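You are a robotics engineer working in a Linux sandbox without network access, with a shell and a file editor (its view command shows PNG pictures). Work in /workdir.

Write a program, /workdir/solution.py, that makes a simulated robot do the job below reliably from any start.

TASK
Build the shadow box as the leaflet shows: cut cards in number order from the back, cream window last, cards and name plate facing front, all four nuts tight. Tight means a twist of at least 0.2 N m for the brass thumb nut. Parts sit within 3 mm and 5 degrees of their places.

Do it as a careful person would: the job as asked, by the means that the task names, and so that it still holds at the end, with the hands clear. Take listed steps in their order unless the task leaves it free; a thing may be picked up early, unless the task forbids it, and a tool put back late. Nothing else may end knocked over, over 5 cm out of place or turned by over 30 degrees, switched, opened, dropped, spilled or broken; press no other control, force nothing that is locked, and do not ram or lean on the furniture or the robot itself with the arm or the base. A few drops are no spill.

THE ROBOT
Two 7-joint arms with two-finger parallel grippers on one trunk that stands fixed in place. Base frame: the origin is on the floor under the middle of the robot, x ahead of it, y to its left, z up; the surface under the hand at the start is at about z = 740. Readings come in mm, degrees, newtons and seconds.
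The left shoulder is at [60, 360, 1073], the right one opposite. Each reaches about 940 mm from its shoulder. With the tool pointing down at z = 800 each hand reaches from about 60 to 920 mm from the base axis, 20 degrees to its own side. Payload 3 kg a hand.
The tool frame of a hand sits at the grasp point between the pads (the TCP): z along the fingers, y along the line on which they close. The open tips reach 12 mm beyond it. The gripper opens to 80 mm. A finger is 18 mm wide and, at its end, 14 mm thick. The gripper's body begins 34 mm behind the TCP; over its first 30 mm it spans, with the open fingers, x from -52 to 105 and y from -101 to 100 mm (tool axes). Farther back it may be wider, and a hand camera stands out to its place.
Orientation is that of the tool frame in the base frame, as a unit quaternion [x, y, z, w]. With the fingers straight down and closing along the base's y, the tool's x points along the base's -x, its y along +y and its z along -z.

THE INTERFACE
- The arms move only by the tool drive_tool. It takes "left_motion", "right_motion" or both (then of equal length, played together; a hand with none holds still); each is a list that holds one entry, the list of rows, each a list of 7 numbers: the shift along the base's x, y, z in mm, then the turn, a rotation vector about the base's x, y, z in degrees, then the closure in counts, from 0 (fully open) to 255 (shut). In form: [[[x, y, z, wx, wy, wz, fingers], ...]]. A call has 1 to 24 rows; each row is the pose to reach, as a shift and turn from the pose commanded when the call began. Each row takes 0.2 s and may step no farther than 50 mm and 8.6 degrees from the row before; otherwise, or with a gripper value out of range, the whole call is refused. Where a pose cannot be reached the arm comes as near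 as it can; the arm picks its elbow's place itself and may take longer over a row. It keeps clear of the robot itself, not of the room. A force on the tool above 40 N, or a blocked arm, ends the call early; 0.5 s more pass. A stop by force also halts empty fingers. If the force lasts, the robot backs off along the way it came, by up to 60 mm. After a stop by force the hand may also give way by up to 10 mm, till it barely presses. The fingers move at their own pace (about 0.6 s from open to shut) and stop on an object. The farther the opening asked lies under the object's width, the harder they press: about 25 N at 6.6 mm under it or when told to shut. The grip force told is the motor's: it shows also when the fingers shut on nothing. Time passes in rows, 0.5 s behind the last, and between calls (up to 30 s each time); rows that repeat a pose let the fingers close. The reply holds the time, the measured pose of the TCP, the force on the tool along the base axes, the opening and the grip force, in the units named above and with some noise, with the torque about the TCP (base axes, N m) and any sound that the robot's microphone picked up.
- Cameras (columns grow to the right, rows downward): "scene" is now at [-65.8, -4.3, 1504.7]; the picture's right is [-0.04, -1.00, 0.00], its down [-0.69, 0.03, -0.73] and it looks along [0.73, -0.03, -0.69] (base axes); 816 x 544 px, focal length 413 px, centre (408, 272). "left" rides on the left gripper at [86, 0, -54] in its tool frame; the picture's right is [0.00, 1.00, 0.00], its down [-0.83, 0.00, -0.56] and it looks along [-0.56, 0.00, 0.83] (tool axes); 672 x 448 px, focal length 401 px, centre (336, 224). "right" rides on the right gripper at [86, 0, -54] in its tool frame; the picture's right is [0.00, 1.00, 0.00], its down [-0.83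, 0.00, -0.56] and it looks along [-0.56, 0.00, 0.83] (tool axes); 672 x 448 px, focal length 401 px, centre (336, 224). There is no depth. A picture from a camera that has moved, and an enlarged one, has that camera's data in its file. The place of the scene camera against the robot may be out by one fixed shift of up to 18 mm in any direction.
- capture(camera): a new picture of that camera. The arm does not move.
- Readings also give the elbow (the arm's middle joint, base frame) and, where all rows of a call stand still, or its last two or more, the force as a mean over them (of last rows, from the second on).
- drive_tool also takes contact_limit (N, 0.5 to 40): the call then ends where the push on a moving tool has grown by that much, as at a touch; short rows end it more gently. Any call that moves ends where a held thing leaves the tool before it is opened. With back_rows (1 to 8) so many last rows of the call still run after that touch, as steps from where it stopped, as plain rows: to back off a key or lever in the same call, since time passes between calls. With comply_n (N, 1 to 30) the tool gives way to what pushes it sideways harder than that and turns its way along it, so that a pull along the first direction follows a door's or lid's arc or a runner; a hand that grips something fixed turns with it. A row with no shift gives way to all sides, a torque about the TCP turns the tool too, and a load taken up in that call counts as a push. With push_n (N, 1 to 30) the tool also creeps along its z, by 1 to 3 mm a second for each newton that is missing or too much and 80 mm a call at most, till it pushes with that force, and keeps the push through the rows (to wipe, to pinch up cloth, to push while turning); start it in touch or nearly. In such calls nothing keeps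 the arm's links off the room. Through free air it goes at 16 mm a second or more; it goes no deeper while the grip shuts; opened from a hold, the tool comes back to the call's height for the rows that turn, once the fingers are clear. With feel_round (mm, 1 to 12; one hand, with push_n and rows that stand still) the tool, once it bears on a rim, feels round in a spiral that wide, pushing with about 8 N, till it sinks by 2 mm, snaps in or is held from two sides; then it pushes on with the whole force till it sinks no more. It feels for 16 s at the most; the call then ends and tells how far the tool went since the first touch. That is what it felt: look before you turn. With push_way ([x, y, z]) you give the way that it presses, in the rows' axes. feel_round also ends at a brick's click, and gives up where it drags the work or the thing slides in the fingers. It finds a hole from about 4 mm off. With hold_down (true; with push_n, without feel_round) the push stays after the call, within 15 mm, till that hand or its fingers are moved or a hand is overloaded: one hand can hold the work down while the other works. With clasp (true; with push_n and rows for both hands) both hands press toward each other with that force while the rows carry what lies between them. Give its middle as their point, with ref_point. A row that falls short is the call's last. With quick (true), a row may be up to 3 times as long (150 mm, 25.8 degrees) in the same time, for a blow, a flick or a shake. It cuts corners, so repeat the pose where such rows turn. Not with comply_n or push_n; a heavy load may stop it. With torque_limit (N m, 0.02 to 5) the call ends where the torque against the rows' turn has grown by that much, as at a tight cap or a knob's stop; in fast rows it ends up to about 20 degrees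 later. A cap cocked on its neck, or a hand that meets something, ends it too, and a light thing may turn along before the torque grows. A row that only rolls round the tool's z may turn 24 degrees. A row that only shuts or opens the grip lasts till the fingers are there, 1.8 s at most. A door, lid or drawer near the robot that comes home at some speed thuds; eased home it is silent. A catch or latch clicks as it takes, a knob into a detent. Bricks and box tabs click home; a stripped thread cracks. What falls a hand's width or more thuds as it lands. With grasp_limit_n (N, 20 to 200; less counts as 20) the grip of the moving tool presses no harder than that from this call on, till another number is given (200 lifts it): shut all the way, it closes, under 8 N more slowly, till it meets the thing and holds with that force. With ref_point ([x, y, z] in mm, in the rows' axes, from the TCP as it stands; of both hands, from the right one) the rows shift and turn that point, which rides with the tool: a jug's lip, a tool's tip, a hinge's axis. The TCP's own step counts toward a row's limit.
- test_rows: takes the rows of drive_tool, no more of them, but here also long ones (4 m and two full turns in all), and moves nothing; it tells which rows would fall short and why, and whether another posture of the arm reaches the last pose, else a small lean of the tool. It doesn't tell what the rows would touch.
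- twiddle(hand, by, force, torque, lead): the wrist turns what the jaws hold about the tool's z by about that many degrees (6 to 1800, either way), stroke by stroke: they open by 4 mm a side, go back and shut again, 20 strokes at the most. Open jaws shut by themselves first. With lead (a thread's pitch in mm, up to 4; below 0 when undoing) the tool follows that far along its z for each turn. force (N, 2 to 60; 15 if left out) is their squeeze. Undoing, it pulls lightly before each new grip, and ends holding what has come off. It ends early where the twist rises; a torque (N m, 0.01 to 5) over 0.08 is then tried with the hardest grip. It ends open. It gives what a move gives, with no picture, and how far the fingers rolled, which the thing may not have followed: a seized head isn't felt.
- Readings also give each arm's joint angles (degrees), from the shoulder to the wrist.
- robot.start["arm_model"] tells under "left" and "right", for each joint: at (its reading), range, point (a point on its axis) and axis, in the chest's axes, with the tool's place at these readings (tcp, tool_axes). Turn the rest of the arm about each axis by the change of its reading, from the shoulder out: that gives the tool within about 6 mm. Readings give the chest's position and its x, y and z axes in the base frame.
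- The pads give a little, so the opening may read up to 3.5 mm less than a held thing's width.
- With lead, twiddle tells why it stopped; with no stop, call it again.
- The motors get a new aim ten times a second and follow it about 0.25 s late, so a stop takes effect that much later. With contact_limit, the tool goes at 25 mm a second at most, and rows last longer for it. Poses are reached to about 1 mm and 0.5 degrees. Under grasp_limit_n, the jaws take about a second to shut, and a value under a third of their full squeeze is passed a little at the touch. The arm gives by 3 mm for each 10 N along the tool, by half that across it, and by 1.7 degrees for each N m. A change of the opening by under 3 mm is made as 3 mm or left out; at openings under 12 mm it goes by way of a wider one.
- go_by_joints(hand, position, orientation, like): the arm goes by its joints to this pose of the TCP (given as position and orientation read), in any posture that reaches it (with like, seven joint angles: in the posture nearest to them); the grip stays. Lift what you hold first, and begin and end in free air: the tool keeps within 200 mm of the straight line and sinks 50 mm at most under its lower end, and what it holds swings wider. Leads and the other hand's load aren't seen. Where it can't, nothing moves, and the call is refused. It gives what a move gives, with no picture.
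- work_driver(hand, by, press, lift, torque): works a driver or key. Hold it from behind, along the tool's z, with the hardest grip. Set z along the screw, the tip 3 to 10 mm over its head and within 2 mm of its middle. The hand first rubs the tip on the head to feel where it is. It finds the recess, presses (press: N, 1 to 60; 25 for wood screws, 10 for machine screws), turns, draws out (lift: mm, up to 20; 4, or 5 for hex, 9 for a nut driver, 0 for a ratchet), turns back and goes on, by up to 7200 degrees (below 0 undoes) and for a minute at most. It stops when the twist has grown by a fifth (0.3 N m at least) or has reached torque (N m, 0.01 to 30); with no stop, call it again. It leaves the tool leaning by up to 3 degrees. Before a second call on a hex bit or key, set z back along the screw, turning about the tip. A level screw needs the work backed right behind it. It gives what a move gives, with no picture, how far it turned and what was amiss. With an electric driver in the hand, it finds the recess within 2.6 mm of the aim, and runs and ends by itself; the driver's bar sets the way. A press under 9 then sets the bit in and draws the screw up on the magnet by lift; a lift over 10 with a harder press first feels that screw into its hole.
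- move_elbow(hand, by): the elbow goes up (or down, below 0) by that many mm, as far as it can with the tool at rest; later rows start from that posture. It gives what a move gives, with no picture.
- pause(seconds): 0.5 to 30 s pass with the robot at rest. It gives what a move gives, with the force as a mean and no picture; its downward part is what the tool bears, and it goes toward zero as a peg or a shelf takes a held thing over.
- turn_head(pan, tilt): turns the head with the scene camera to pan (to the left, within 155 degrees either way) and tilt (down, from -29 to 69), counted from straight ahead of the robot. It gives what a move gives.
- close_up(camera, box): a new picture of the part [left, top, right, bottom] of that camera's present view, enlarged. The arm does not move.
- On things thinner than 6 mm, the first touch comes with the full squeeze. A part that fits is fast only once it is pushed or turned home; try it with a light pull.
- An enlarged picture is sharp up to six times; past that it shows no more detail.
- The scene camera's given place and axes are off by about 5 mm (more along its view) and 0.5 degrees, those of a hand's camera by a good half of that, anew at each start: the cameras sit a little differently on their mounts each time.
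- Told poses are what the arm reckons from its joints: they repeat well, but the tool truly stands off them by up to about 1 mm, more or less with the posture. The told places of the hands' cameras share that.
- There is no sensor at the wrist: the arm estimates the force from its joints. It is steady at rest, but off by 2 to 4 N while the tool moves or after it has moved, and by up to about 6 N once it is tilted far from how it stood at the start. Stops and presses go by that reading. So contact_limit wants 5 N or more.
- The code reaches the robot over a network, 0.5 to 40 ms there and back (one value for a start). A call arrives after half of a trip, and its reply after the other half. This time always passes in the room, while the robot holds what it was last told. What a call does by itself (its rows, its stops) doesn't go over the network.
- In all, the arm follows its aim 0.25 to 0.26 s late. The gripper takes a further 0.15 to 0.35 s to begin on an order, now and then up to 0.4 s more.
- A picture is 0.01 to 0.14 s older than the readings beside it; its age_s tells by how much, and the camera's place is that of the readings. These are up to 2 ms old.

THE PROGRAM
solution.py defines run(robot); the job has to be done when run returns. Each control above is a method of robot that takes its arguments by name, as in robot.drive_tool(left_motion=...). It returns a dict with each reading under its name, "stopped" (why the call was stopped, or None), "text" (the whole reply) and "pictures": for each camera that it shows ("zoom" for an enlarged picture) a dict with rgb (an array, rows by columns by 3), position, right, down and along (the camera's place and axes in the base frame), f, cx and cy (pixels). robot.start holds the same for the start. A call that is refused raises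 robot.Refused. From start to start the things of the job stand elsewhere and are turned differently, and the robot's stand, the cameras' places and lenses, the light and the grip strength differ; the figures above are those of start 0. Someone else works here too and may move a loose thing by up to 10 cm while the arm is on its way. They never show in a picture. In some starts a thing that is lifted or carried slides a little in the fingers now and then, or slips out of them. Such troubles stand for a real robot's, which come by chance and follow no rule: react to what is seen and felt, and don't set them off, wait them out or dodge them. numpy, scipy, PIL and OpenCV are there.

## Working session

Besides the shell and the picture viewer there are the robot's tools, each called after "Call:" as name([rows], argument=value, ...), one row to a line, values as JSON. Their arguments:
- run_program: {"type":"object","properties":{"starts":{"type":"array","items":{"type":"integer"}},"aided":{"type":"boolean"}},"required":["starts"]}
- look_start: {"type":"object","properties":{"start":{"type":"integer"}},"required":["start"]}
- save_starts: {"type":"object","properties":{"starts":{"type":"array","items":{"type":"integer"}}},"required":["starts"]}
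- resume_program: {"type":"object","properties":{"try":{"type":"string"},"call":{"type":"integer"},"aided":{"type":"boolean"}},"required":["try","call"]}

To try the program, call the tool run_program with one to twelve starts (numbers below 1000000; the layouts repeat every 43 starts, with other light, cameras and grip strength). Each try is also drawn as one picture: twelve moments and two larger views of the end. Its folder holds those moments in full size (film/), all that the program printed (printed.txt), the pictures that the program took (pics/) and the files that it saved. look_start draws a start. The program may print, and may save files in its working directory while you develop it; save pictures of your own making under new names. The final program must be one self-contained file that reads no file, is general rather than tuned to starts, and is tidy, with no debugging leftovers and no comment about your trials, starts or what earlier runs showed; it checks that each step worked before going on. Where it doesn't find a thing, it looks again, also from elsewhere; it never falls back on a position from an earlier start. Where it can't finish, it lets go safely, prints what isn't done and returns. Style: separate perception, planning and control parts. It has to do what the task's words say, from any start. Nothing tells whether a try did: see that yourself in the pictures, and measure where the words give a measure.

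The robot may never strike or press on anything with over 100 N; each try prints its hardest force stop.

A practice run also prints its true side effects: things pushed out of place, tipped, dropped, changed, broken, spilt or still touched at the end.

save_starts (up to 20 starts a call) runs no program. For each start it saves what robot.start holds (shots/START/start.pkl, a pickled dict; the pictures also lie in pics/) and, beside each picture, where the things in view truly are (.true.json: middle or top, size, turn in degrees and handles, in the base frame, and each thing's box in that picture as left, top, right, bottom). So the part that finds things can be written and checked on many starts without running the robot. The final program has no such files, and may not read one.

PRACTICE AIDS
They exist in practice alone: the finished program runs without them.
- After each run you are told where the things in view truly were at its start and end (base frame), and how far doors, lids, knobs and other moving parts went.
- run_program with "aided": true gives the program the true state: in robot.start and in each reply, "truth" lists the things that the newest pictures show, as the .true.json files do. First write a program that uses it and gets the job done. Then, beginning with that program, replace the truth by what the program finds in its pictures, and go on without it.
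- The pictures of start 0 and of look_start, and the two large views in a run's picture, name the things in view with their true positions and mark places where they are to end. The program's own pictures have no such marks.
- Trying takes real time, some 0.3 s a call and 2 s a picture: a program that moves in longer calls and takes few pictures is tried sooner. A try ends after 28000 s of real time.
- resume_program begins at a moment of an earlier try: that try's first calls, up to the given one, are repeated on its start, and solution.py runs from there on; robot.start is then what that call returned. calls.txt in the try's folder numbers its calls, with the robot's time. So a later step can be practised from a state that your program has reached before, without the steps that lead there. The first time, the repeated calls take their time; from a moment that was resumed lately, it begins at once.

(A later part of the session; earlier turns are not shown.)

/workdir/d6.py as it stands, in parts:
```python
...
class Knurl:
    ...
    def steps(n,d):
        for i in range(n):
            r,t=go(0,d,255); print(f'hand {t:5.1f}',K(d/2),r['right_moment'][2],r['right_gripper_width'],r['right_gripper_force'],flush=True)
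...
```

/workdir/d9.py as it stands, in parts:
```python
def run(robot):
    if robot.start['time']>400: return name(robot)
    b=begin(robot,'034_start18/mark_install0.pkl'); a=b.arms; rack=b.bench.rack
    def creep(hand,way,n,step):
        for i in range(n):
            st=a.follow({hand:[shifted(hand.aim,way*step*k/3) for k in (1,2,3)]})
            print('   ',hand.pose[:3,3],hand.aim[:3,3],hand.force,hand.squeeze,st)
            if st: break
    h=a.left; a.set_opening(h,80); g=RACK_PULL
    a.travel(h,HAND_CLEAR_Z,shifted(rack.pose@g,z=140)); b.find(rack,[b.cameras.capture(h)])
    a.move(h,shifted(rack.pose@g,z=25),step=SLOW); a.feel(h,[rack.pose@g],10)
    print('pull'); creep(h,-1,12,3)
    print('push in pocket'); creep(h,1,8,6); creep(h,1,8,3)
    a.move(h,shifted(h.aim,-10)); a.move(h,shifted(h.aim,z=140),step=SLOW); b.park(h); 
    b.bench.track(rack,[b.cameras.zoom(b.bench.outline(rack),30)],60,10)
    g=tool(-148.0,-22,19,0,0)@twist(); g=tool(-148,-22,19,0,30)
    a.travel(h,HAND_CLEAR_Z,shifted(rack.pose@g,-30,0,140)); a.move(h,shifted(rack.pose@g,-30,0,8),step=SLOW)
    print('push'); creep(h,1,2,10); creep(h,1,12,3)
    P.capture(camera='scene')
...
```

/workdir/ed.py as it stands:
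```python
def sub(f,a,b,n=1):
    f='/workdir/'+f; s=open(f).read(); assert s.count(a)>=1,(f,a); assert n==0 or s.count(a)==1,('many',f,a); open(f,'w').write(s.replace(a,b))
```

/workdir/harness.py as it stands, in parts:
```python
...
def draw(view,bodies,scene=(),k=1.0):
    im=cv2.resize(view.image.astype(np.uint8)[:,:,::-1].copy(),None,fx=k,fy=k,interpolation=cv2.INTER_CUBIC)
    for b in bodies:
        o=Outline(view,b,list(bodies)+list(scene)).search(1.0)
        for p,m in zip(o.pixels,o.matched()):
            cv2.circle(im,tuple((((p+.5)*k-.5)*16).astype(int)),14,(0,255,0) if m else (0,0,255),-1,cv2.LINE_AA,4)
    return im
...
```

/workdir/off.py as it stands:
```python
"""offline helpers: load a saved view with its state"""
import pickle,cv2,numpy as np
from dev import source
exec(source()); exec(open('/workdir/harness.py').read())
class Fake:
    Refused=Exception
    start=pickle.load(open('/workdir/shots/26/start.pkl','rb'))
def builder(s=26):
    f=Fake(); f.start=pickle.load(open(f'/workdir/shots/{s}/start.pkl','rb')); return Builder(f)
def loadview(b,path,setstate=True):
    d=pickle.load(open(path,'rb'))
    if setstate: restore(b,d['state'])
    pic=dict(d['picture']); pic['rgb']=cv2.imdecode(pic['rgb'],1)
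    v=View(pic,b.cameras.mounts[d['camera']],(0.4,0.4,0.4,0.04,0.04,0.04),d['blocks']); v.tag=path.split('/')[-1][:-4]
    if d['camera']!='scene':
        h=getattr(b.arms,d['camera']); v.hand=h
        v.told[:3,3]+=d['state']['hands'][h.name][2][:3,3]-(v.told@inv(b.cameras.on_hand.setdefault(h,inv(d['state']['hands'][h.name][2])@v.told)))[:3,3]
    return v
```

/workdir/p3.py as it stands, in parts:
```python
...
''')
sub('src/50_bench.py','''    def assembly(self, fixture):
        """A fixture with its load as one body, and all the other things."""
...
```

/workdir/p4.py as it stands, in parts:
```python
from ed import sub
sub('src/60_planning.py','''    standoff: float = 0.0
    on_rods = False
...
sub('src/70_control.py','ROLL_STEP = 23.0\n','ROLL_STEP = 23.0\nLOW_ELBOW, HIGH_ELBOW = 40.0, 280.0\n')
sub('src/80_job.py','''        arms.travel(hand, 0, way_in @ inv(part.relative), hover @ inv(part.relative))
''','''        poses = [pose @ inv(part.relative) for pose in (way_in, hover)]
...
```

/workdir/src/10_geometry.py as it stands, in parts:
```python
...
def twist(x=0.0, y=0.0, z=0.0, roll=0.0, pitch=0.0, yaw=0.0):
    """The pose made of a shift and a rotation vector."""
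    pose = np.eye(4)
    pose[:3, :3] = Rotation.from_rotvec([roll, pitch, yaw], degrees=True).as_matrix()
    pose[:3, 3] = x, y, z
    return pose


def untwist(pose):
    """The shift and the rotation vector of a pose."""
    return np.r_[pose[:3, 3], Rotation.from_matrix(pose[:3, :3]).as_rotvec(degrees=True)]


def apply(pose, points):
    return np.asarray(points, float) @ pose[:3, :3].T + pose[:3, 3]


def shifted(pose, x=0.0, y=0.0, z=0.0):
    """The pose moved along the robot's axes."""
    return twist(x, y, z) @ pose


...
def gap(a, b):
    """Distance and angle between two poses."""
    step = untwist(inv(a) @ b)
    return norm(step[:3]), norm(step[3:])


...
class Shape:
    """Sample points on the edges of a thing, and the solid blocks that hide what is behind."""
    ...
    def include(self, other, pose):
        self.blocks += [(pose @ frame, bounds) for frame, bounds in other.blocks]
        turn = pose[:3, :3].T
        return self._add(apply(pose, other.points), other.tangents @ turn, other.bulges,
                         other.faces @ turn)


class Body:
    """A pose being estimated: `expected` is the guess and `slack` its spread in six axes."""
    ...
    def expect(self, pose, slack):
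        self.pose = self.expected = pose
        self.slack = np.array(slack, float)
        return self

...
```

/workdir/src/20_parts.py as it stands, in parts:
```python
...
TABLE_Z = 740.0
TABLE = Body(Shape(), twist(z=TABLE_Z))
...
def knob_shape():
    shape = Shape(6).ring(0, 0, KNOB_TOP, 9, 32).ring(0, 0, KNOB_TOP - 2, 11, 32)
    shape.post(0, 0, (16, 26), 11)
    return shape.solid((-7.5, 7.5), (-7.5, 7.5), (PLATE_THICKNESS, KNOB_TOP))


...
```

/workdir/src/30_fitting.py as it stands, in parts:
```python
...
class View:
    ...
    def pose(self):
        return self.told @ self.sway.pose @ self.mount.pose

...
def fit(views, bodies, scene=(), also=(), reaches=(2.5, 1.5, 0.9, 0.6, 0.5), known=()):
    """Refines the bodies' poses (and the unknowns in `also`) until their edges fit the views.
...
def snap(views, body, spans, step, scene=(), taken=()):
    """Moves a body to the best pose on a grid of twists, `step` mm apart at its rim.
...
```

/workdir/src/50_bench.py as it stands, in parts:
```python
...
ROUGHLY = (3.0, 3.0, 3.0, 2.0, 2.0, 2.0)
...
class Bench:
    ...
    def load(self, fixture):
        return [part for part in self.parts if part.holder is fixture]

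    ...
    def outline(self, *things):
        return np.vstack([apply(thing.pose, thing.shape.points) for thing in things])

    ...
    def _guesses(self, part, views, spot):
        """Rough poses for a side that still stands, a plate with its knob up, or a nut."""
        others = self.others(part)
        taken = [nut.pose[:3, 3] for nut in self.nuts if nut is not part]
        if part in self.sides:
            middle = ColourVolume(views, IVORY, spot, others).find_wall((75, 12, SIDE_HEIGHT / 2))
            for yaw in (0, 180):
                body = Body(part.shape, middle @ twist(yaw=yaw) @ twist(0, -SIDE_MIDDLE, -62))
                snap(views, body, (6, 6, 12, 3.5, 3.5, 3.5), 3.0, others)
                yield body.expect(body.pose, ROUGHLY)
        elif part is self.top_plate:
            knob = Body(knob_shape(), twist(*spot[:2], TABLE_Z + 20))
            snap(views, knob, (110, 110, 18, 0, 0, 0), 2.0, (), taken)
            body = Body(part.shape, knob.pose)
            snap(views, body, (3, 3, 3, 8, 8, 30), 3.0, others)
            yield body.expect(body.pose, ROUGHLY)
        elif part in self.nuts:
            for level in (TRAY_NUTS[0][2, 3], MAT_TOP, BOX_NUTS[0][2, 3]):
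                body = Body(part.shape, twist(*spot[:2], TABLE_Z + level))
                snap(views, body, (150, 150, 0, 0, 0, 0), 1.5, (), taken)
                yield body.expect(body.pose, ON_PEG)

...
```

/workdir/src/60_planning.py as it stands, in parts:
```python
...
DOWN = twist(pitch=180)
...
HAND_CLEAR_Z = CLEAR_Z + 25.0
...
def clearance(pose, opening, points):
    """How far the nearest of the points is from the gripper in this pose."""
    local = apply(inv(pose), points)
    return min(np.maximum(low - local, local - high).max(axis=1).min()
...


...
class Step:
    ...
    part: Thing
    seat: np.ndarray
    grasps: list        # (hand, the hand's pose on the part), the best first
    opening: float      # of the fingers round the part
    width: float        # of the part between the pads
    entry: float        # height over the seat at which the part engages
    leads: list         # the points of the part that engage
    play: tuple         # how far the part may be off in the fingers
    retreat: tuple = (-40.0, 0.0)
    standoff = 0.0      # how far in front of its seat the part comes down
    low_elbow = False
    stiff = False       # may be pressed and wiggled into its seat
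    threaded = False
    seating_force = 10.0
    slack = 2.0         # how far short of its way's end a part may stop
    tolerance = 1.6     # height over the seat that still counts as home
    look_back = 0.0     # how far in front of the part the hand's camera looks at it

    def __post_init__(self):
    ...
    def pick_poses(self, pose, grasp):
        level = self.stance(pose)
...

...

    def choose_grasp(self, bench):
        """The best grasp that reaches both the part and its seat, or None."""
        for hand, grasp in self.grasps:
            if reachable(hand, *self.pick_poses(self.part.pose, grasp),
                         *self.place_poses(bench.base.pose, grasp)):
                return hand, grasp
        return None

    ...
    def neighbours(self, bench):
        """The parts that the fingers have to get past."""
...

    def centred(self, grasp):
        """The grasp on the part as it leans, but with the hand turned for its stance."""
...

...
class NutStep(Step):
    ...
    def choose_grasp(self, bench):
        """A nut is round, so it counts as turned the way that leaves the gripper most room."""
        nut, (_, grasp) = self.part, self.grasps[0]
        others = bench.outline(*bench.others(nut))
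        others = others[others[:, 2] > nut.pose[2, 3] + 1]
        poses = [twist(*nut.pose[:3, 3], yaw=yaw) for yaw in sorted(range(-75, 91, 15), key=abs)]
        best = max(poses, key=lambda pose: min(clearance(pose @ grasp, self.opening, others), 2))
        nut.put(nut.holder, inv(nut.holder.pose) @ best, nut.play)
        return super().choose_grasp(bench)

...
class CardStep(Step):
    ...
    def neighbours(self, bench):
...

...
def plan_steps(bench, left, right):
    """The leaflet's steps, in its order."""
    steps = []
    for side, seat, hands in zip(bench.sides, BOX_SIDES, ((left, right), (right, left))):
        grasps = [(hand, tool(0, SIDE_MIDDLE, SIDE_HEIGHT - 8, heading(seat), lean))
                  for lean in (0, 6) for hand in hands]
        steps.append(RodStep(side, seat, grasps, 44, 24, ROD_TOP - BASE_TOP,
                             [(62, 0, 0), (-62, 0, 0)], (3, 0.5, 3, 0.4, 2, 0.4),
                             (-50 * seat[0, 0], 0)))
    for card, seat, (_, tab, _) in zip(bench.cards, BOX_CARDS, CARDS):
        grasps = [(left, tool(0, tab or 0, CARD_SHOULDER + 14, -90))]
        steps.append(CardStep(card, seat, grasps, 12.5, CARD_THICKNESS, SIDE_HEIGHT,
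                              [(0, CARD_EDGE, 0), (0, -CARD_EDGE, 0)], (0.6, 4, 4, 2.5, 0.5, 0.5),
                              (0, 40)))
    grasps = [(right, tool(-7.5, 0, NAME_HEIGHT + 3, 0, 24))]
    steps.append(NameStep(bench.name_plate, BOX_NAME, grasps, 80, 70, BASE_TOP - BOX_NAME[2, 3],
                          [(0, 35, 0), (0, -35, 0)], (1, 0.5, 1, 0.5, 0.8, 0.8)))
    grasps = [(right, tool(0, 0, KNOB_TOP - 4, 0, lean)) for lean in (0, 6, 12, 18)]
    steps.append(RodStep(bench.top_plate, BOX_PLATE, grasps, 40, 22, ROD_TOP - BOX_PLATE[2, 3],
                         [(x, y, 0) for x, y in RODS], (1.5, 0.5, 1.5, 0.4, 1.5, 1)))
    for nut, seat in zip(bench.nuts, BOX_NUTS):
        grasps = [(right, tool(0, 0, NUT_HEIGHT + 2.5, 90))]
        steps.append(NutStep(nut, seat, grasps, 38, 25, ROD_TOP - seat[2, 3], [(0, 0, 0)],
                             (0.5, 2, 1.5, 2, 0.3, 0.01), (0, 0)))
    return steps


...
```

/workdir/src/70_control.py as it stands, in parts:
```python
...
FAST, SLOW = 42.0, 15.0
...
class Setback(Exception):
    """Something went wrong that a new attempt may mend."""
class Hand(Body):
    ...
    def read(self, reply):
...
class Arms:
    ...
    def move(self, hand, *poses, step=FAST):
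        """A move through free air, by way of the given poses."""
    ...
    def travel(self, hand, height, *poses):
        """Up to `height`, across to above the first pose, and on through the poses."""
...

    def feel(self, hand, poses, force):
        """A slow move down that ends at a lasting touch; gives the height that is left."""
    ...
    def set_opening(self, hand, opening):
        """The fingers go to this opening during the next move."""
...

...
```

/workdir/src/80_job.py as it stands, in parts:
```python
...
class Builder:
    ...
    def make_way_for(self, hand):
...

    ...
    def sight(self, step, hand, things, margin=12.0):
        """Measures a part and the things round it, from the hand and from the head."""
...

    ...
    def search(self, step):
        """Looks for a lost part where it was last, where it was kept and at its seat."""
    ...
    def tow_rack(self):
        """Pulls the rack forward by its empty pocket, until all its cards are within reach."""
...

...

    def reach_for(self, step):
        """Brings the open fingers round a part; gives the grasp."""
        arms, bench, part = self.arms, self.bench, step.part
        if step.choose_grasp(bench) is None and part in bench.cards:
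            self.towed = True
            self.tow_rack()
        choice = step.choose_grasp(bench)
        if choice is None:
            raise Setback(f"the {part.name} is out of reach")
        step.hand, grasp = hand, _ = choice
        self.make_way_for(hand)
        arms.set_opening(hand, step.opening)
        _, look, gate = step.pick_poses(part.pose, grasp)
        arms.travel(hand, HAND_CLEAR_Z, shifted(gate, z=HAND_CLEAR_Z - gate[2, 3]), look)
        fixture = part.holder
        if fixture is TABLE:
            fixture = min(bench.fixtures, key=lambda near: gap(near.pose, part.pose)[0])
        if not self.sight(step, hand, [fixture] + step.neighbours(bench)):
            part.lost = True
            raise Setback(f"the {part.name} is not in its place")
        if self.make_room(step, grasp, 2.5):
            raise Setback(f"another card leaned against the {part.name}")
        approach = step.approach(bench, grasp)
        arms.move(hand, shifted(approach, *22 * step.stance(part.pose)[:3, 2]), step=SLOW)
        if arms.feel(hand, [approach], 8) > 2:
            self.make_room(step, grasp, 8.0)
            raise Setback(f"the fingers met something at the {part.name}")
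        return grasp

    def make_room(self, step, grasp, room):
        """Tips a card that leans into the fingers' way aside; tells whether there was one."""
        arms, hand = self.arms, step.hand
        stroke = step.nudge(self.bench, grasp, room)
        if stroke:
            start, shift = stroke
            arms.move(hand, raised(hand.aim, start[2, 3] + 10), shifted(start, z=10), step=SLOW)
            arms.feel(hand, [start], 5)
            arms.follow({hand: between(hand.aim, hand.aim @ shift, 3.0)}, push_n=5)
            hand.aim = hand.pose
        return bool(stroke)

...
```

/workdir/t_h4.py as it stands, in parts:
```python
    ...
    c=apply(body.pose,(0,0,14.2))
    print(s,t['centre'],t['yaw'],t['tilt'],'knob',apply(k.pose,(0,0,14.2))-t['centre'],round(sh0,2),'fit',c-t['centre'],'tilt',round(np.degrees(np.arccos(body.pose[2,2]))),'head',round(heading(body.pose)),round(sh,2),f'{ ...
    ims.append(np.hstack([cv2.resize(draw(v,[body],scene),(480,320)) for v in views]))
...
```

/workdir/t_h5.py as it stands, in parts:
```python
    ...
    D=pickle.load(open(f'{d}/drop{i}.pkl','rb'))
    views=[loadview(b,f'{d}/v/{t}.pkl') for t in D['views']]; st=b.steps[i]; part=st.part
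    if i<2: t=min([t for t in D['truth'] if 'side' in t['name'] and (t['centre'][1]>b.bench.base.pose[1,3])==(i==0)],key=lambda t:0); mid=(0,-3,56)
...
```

```bash
cd /workdir && tail -22 runs/043_start74/printed.txt | cut -c1-200; ls runs/043_start74/film runs/043_start74/v | tail -22 | tr '\n' ' '; grep -n "left the tool" runs/032_start4/printed.txt runs/006_start0/printed.txt | cut -c1-300; python3 - <<'E'
import pickle,cv2,glob,numpy as np
fs=['runs/048_start165/v/0228_scene.pkl','runs/048_start165/v/0232_right.pkl','runs/048_start158/v/0206_scene.pkl']+sorted(glob.glob('runs/043_start74/v/*'))[-3:]
ims=[cv2.resize(cv2.imdecode(pickle.load(open(f,'rb'))['picture']['rgb'],1),(672,448)) for f in fs]
cv2.imwrite('/tmp/a.png',np.vstack([np.hstack(ims[:3]),np.hstack(ims[3:])]))
E
```

```text
[212 t=333] POSTURE drive_tool right [-13.2, 36.1, 12.0, 125.2, 43.2, -6.9, -49.3] [309.1, -401.1, 1281.1] [653.7, -437.6, 783.6]
[213 t=334] POSTURE drive_tool right [-6.5, 28.6, 4.6, 127.9, 42.2, -1.1, -45.7] [282.8, -378.9, 1310.9] [654.1, -438.0, 828.9]
[213 t=334] ===== install1 right side
[216 t=337] track tray () ['0215_scene', '0216_right'] 0.93 [ 813.23 -437.64    0.07] moved [-1.    0.08  0.01] 0.2s
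[216 t=337] measure ['0215_scene', '0216_right'] sway [-0.14 -0.29 -0.26] [-0.12 -0.02  0.16]
       right side 0.98 [ 0.07 -0.04 -0.06 -0.06 -0.09 -0.02]
       tray 0.93 [-0.23  0.04  0.    0.    0.    0.04]
[218 t=340] feel limit 8 left 0.6 force [ 1.2  0.7 -0.9] at [ 765.7 -568.3  862.9]
[221 t=343] grip [(23.9, 21.8)]
[226 t=350] measure ['0225_scene', '0226_right'] sway [ 0.1  -0.16  0.06] [ 0.13 -0.15 -0.01]
       right side 1.0 [ 0.65  0.   -0.08  0.04  0.05  0.05]
[228 t=355] feel limit 6 left 0.6 force [ 4.9  1.3 -2.7] at [ 766.  -568.5  862.7]
[231 t=358] ===== install14 top plate
[234 t=361] track tray () ['0233_scene', '0234_right'] 0.93 [ 813.47 -437.81    0.08] moved [ 0.48 -0.21 -0.02] 0.1s
[234 t=361] measure ['0233_scene', '0234_right'] sway [-0.19 -0.28 -0.62] [-0.22  0.21  0.23]
       top plate 0.91 [-0.01  0.05  0.15  0.03  0.   -0.02]
       tray 0.96 [ 0.05 -0.04  0.    0.    0.    0.  ]
[236 t=364] feel limit 8 left 0.6 force [ 1.2  0.6 -0.4] at [ 812.8 -437.4  795.3]
[239 t=367] grip [(21.7, 22.4)]
[244 t=373] measure ['0243_scene', '0244_right'] sway [-0.11 -0.02 -0.02] [-0.06 -0.01 -0.03]
       top plate 0.95 [ 0.1  -0.08 -0.82 -0.06 -0.19 -0.06]
[246 t=378] feel limit 6 left 0.2 force [ 1.6  0.7 -4.6] at [ 813.8 -437.6  795.3]
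0142_scene.pkl 0143_left.pkl 0152_scene.pkl 0153_left.pkl 0160_scene.pkl 0161_left.pkl 0170_scene.pkl 0177_scene.pkl 0178_right.pkl 0187_scene.pkl 0196_scene.pkl 0197_right.pkl 0206_scene.pkl 0207_right.pkl 0215_scene.pkl 0216_right.pkl 0225_scene.pkl 0226_right.pkl 0233_scene.pkl 0234_right.pkl 0243_scene.pkl 0244_right.pkl runs/032_start4/printed.txt:16:6 [255, 255, 146] 3.3s stopped in row 14 (right hand): the held thing left the tool; the commanded pose is now the measured one t=991 j7=-107 nut  0.49 total  10.36 q 0.17 1.00 [549.7  -3.6 895.4]
runs/006_start0/printed.txt:72:STOP stopped in row 3 (left hand): the held thing left the tool; the commanded pose is now the measured one
```

View /tmp/a.png

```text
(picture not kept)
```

```bash
cd /workdir && python3 - <<'E'
import pickle,cv2,glob,numpy as np
fs=['runs/043_start74/v/%s.pkl'%t for t in ('0177_scene','0196_scene','0197_right','0233_scene')]
ims=[cv2.resize(cv2.imdecode(pickle.load(open(f,'rb'))['picture']['rgb'],1),(672,448))[:,:,::-1] for f in fs]
cv2.imwrite('/tmp/a.png',np.vstack([np.hstack(ims[:2]),np.hstack(ims[2:])]))
E
grep -B8 -A3 "left the tool" runs/043_start74/printed.txt | cut -c1-200 | head -30
```

```text
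   truth brass name plate [660.0, -438.0, 769.0] -90.0 0 [758.0, 780.0]
[174 t=284] ===== install15 nut 1
[178 t=290] track tray () ['0177_scene', '0178_right'] 0.94 [ 813.85 -437.61    0.07] moved [ 0.64 -0.08 -0.02] 0.1s
[178 t=290] measure ['0177_scene', '0178_right'] sway [-0.06 -0.16 -0.43] [-0.03 -0.14 -0.19]
       nut 1 0.93 [ 0.01  0.04 -0.13  0.08  0.01 -0.  ]
       tray 0.93 [-0.36 -0.05  0.    0.    0.    0.02]
[180 t=293] feel limit 8 left 0.7 force [0.7 1.8 0.2] at [ 708.9 -371.6  773.4]
[183 t=296] grip [(24.9, 21.9)]
[186 t=300] STOPPED drive_tool stopped in row 3 (right hand): the held thing left the tool; the commanded pose is now the measured one [379.6, 500.9, 999.5] [658.0, -292.2, 926.1]
[186 t=300] drive_tool ['heard: thud', 'stopped in row 3 (right hand): the held thing left the tool; the commanded pose is now the measured one']
[186 t=300] SETBACK stopped in row 3 (right hand): the held thing left the tool; the commanded pose is now the measured one
   truth grooved side [765.0, -28.0, 808.0] 90.0 0 [752.0, 864.0]
   truth grooved side [765.0, -569.0, 814.0] -90.0 0 [758.0, 870.0]
   truth blue cut card [838.0, 87.0, 807.0] -90.0 2 [752.0, 863.0]
```

View /tmp/a.png

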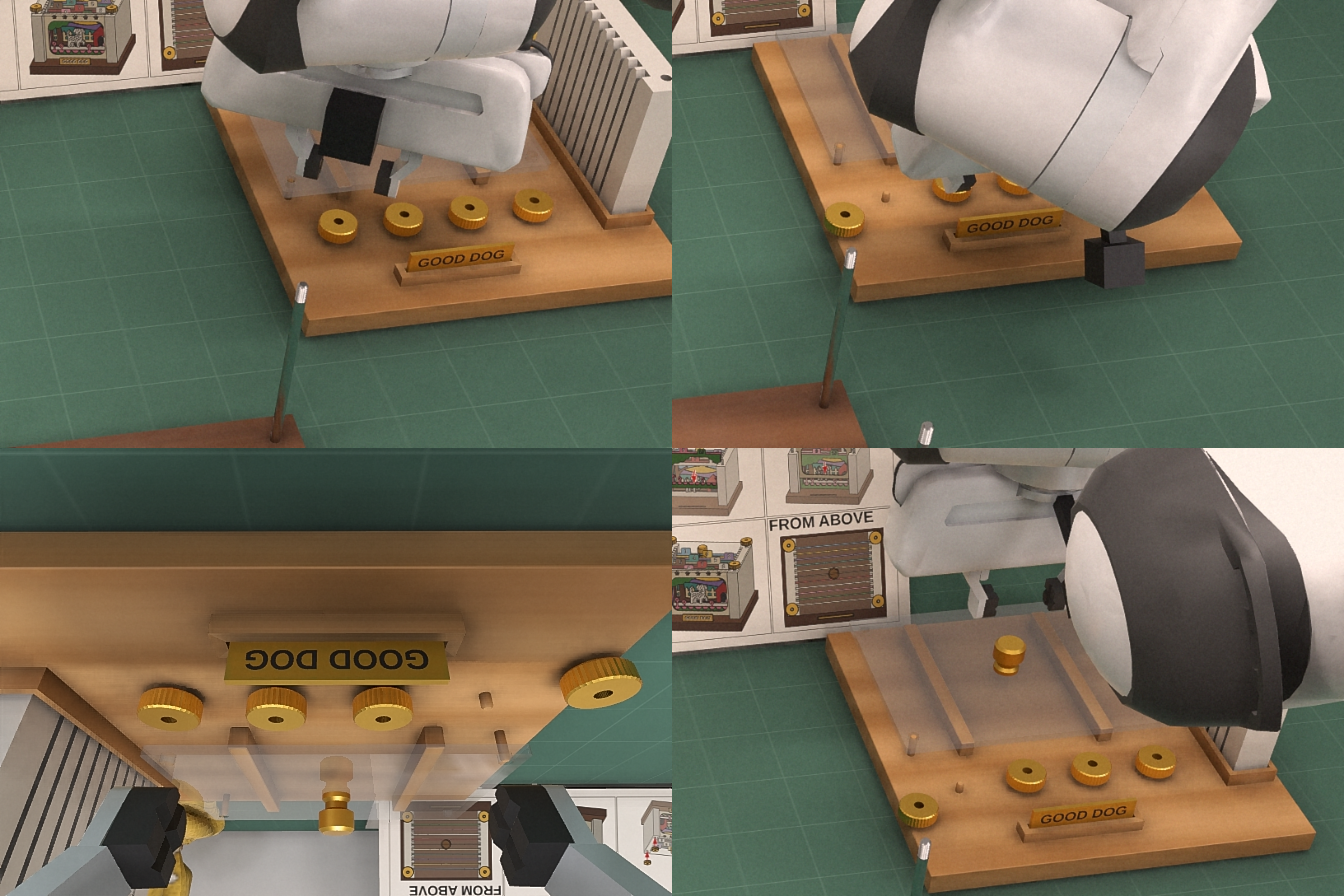

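```bash
cd /workdir && python3 - <<'E'
from ed import sub
sub('src/60_planning.py','''    retreat: tuple = (-40.0, 0.0)
''','''    retreat: tuple = (-40.0, 0.0)
    variants: tuple = (np.eye(4),)      # changes of the grasps, to try on a part that lies loose
''')
sub('src/60_planning.py','''    def choose_grasp(self, bench):
        """The best grasp that reaches both the part and its seat, or None."""
        for hand, grasp in self.grasps:
            if reachable''','''    def room(self, bench, pose):
        """The gripper's clearance on its way down to a pose; 2 mm count as plenty."""
        points = bench.outline(*bench.others(self.part))
        points = points[points[:, 2] > self.part.pose[2, 3] + 1]
        return min(2, *[clearance(shifted(pose, z=z), self.opening, points) for z in (0, 50, 100)])

    def choose_grasp(self, bench):
        """The best grasp that reaches both the part and its seat, or None."""
        grasps = self.grasps
        if self.part.holder is TABLE:
            grasps = [(hand, change @ grasp) for change in self.variants for hand, grasp in grasps]
            rooms = np.array([self.room(bench, self.centred(grasp)) for _, grasp in grasps])
            grasps = [grasps[i] for i in np.argsort(-rooms, kind="stable") if rooms[i] > -3]
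        for hand, grasp in grasps:
            if reachable''')
sub('src/60_planning.py','''        others = bench.outline(*bench.others(nut))
        others = others[others[:, 2] > nut.pose[2, 3] + 1]
''','')
sub('src/60_planning.py','''key=lambda pose: min(clearance(pose @ grasp, self.opening, others), 2))''','''key=lambda pose: self.room(bench, pose @ grasp))''')
sub('src/60_planning.py','''    steps = []
    for side, seat, hands''','''    steps = []
    shifts = [twist(x, 0, z) for z in (0, 6) for x in sorted(range(-45, 46, 15), key=abs)]
    turns = [twist(yaw=yaw) for yaw in sorted(range(-60, 151, 30), key=abs)]
    for side, seat, hands''')
sub('src/60_planning.py','''                             (-50 * seat[0, 0], 0)))''','''                             (-50 * seat[0, 0], 0), shifts))''')
sub('src/60_planning.py','''(1.5, 0.5, 1.5, 0.4, 1.5, 1)))''','''(1.5, 0.5, 1.5, 0.4, 1.5, 1),
                         variants=turns))''')
s=open('src/80_job.py').read()
a=s.index('    def reach_for'); b=s.index('    def make_room')
s=s[:a]+'''    def reach_for(self, step):
        """Brings the open fingers round a part, by feel all the way if it lies loose.

        Gives the grasp.
        """
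        arms, bench, part = self.arms, self.bench, step.part
        if step.choose_grasp(bench) is None and part in bench.cards:
            self.towed = True
            self.tow_rack()
        choice = step.choose_grasp(bench)
        if choice is None:
            raise Setback(f"the fingers cannot get at the {part.name}")
        step.hand, grasp = hand, _ = choice
        self.make_way_for(hand)
        arms.set_opening(hand, step.opening)
        _, look, gate = step.pick_poses(part.pose, grasp)
        above = shifted(gate, z=HAND_CLEAR_Z - gate[2, 3])
        fixture, loose = part.holder, part.holder is TABLE
        if loose:
            fixture = min(bench.fixtures, key=lambda near: gap(near.pose, part.pose)[0])
            arms.travel(hand, HAND_CLEAR_Z, above)
            if arms.feel(hand, [look], 8) > 2:
                raise Setback(f"the hand met something over the {part.name}")
        else:
            arms.travel(hand, HAND_CLEAR_Z, above, look)
        if not self.sight(step, hand, [fixture] + step.neighbours(bench)):
            part.lost = True
            raise Setback(f"the {part.name} is not in its place")
        if self.make_room(step, grasp, 2.5):
            raise Setback(f"another card leaned against the {part.name}")
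        approach = step.approach(bench, grasp)
        if not loose:
            arms.move(hand, shifted(approach, z=22), step=SLOW)
        if arms.feel(hand, [approach], 8) > 2:
            self.make_room(step, grasp, 8.0)
            raise Setback(f"the fingers met something at the {part.name}")
        return grasp

'''+s[b:]
open('src/80_job.py','w').write(s)
E
cat > t_h6.py <<'E'
from off import *
import glob,time,sys,re
np.set_printoptions(precision=1,suppress=True)
ims=[]
for s,c in ((130,(660,-212,773)),(137,(650,-221,780)),(144,(638,-205,779))):
    d=f'runs/048_start{s}'; L=open(d+'/printed.txt').read(); L=L[L.index('fetch14'):]
    tags=eval(re.search(r"measure (\['\d+_scene', '\d+_right', '\d+_right', '\d+_right'\])",L).group(1))
    b=builder(s%43); views=[loadview(b,f'{d}/v/{t}.pkl') for t in tags]; part=b.steps[14].part; spot=part.pose[:3,3].copy()
    scene=[x for x in b.bench.things if x is not part and not x.lost]; t0=time.time()
    k=Body(knob_shape(),twist(*spot[:2],TABLE_Z+20))
    snap(views,k,(130,130,18,0,0,0),2.0,(),[n.pose[:3,3] for n in b.bench.nuts]); t1=time.time()
    body=Body(part.shape,k.pose@twist(z=25)); body.shape=Shape().include(part.shape,twist(z=-25))
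    snap(views,body,(0,0,3,15,15,45),3.0,scene); body=Body(part.shape,body.pose@twist(z=-25))
    sh,=fit(views,[body.expect(body.pose,ROUGHLY)],scene)
    print(s,spot,c,'knob',apply(k.pose,(0,0,14.2))-c,'fit',apply(body.pose,(0,0,14.2))-c,untwist(body.pose)[3:],round(sh,2),f'{t1-t0:.0f}s {time.time()-t1:.0f}s',flush=True)
    ims.append(np.hstack([cv2.resize(draw(v,[body],scene),(480,320)) for v in views]))
cv2.imwrite('/tmp/a.png',np.vstack(ims))
E
python3 t_h6.py
```

```text
130 [ 557.  -233.2  912. ] (660, -212, 773) knob [-13.   -1.2   1.2] fit [-13.2  -4.    2.1] [-12.7   3.3 -29.9] 0.73 4s 5s
137 [ 541.2 -196.2  911.5] (650, -221, 780) knob [ 1.2 -7.2  4.2] fit [-0.7 -8.9  6.3] [-9.2 11.6 18.6] 0.53 4s 5s
144 [ 561.2 -121.6  911.6] (638, -205, 779) knob [ 53.2 -18.6   3.2] fit [ 53.1 -15.2   3.3] [16.3 -4.1 16.8] 0.22 4s 4s
```

View /tmp/a.png

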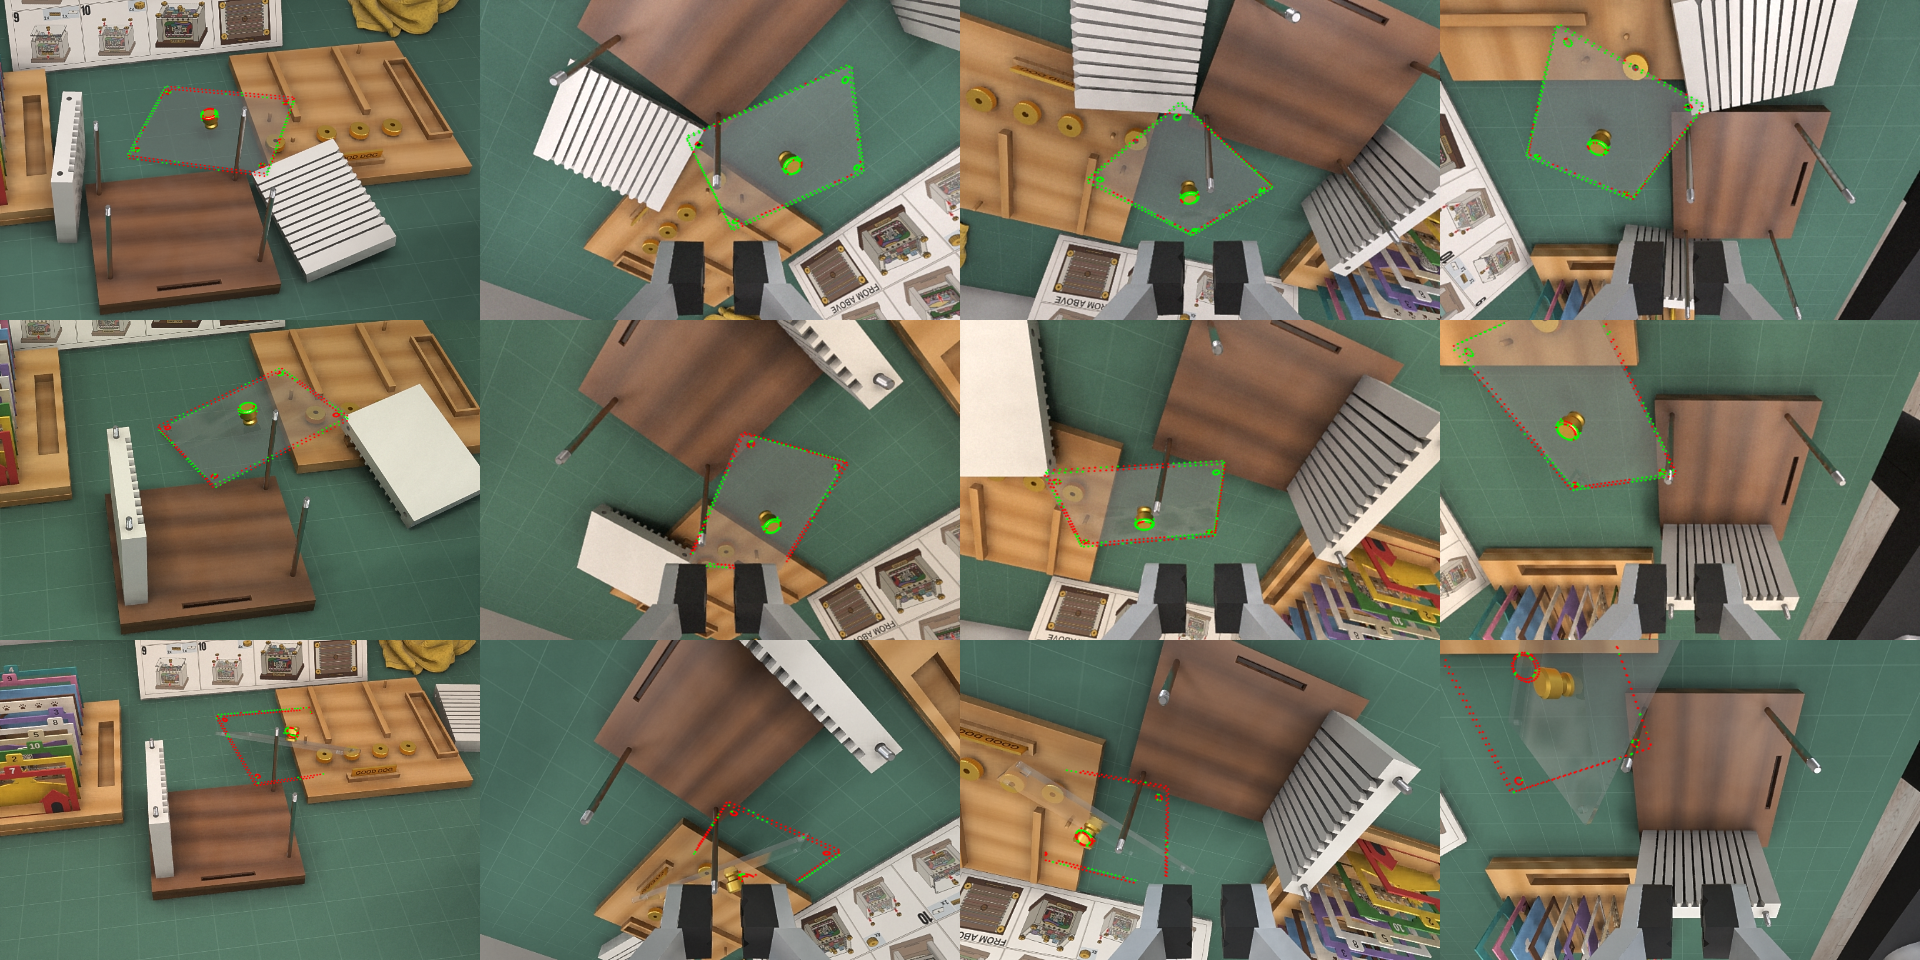

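```bash
cd /workdir && python3 - <<'E'
from ed import sub
sub('src/50_bench.py','''            snap(views, knob, (110, 110, 18, 0, 0, 0), 2.0, (), taken)
            body = Body(part.shape, knob.pose)
            snap(views, body, (3, 3, 3, 8, 8, 30), 3.0, others)
''','''            snap(views, knob, (130, 130, 18, 0, 0, 0), 2.0, (), taken)
            body = Body(part.shape, knob.pose)
            snap(views, body, (5, 5, 5, 15, 15, 45), 5.0, others)
            snap(views, body, (4, 4, 4, 2, 2, 2), 2.0, others)
''')
E
cat > t_h7.py <<'E'
from off import *
import glob,time,sys,re
np.set_printoptions(precision=1,suppress=True)
def case(s,i,word,n=0):
    d=f'runs/048_start{s}'; L=open(d+'/printed.txt').read(); L=L[L.index(word):]
    tags=eval(re.findall(r"measure (\['\d+_scene', '\d+_\w+', '\d+_\w+', '\d+_\w+'\])",L)[n])
    b=builder(s%43); views=[loadview(b,f'{d}/v/{t}.pkl') for t in tags]; st=b.steps[i]; part=st.part; spot=part.pose[:3,3].copy()
    t0=time.time(); r=b.bench.search(part,views,spot,st.seat,st.entry); t1=time.time()
    g=st.choose_grasp(b.bench)
    print(s,i,round(r,2),getattr(part.holder,'name','table'),untwist(part.pose),g and (g[0].name,untwist(g[1]@inv(DOWN)),round(st.room(b.bench,st.centred(g[1])),1)),f'{t1-t0:.0f}s {time.time()-t1:.0f}s',flush=True)
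if sys.argv[1]=='a':
    for s in (130,137,151): case(s,14,'fetch14')
    for s in (158,165): case(s,14,'install14')
    case(165,15,'install15',1); case(158,15,'install15',1); case(151,15,'fetch15')
else:
    for s in (130,137,144,151,158,165): case(s,0,'install0')
    for s in (158,165): case(s,1,'install1')
E
export OMP_NUM_THREADS=1; (python3 t_h7.py a > /tmp/1.txt 2>&1 & python3 t_h7.py b > /tmp/2.txt 2>&1; wait); cat /tmp/1.txt /tmp/2.txt; python3 t_h5.py 9,15,20,27 | grep " 14 \["
```

```text
130 14 0.84 table [ 645.2 -219.1  761.7  -12.8    3.4  -29.9] ('right', array([ 0. ,  0. , 24.3,  0. ,  0. ,  0. ]), 2) 16s 0s
137 14 0.81 table [ 645.3 -233.1  773.8  -10.9   13.8   19. ] ('right', array([ 0. ,  0. , 24.3,  0. ,  0. ,  0. ]), 2) 17s 0s
151 14 0.84 table [ 662.5 -116.2  767.6   -8.     5.4    3.6] ('right', array([ 0. ,  0. , 24.3,  0. ,  0. ,  0. ]), 2) 16s 0s
158 14 0.86 table [ 736.5 -286.9  771.9    1.4    0.1    0. ] ('right', array([ 0. ,  0. , 24.3,  0. ,  0. ,  0. ]), 2) 16s 0s
165 14 0.81 table [ 743.2 -285.8  771.9    1.5    0.1    0.3] ('right', array([ 0. ,  0. , 24.3,  0. ,  0. ,  0. ]), 2) 14s 0s
165 15 0.67 table [651.  -96.3 738.4   0.    0.   90. ] None 2s 0s
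158 15 0.72 table [ 654.5 -104.3  738.     0.     0.    90. ] None 2s 0s
151 15 0.79 table [684.  -12.9 738.2   0.    0.    0. ] ('right', array([ 0. ,  0. , 14.5,  0. ,  0. , 90. ]), 2) 2s 0s
130 0 0.98 table [572.4 -17.7 740.   -0.1   0.   -9.2] ('left', array([ 30.,  -3., 104.,   0.,   0.,   0.]), 2) 12s 0s
137 0 0.95 table [616.7 -16.6 761.7  30.3   2.3 -36.2] ('left', array([  0.,  -3., 110.,   0.,   0.,   0.]), 2) 12s 0s
144 0 0.97 table [626.7  29.2 756.6  13.2   8.4 -19.6] ('left', array([-15.,  -3., 104.,   0.,  -6.,   0.]), 2) 11s 0s
151 0 0.94 table [737.6 174.  766.5 -18.2   3.3  -0.5] ('left', array([-45.,  -3., 110.,   0.,   0.,   0.]), np.float64(0.6)) 11s 0s
158 0 0.99 table [690.3 125.1 760.5  -0.    6.3   0.1] ('left', array([  0.,  -3., 104.,   0.,   0.,   0.]), 2) 11s 0s
165 0 0.99 table [693.7 125.8 760.3   0.    6.2   0.4] ('left', array([  0.,  -3., 104.,   0.,   0.,   0.]), 2) 11s 0s
158 1 0.94 table [ 555.9 -165.1  740.3    0.    -0.1 -179.8] ('right', array([  0.,  -3., 104.,   0.,   0., 180.]), 2) 11s 0s
165 1 0.99 table [ 697.4 -422.3  763.9   -6.7   -0.1 -179.8] ('right', array([  0.,  -3., 104.,   0.,   0., 180.]), 2) 11s 0s
9 14 [628.0, -275.0, 786.0] -90.0 6 -> 0.95 table [ 0.4 -0.1  0.5] tilt 6 head 0 grasp True 14s
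15 14 [751.0, -338.0, 788.0] -90.0 3 -> 0.82 table [ 1.1 -0.1 -0.2] tilt 3 head 0 grasp True 16s
20 14 [692.0, -342.0, 787.0] -92.0 2 -> 0.89 table [0.9 0.4 0.2] tilt 2 head -2 grasp True 16s
27 14 [634.0, -279.0, 789.0] -89.0 4 -> 0.84 table [-0.4  0.3  0.6] tilt 4 head 1 grasp True 17s
```

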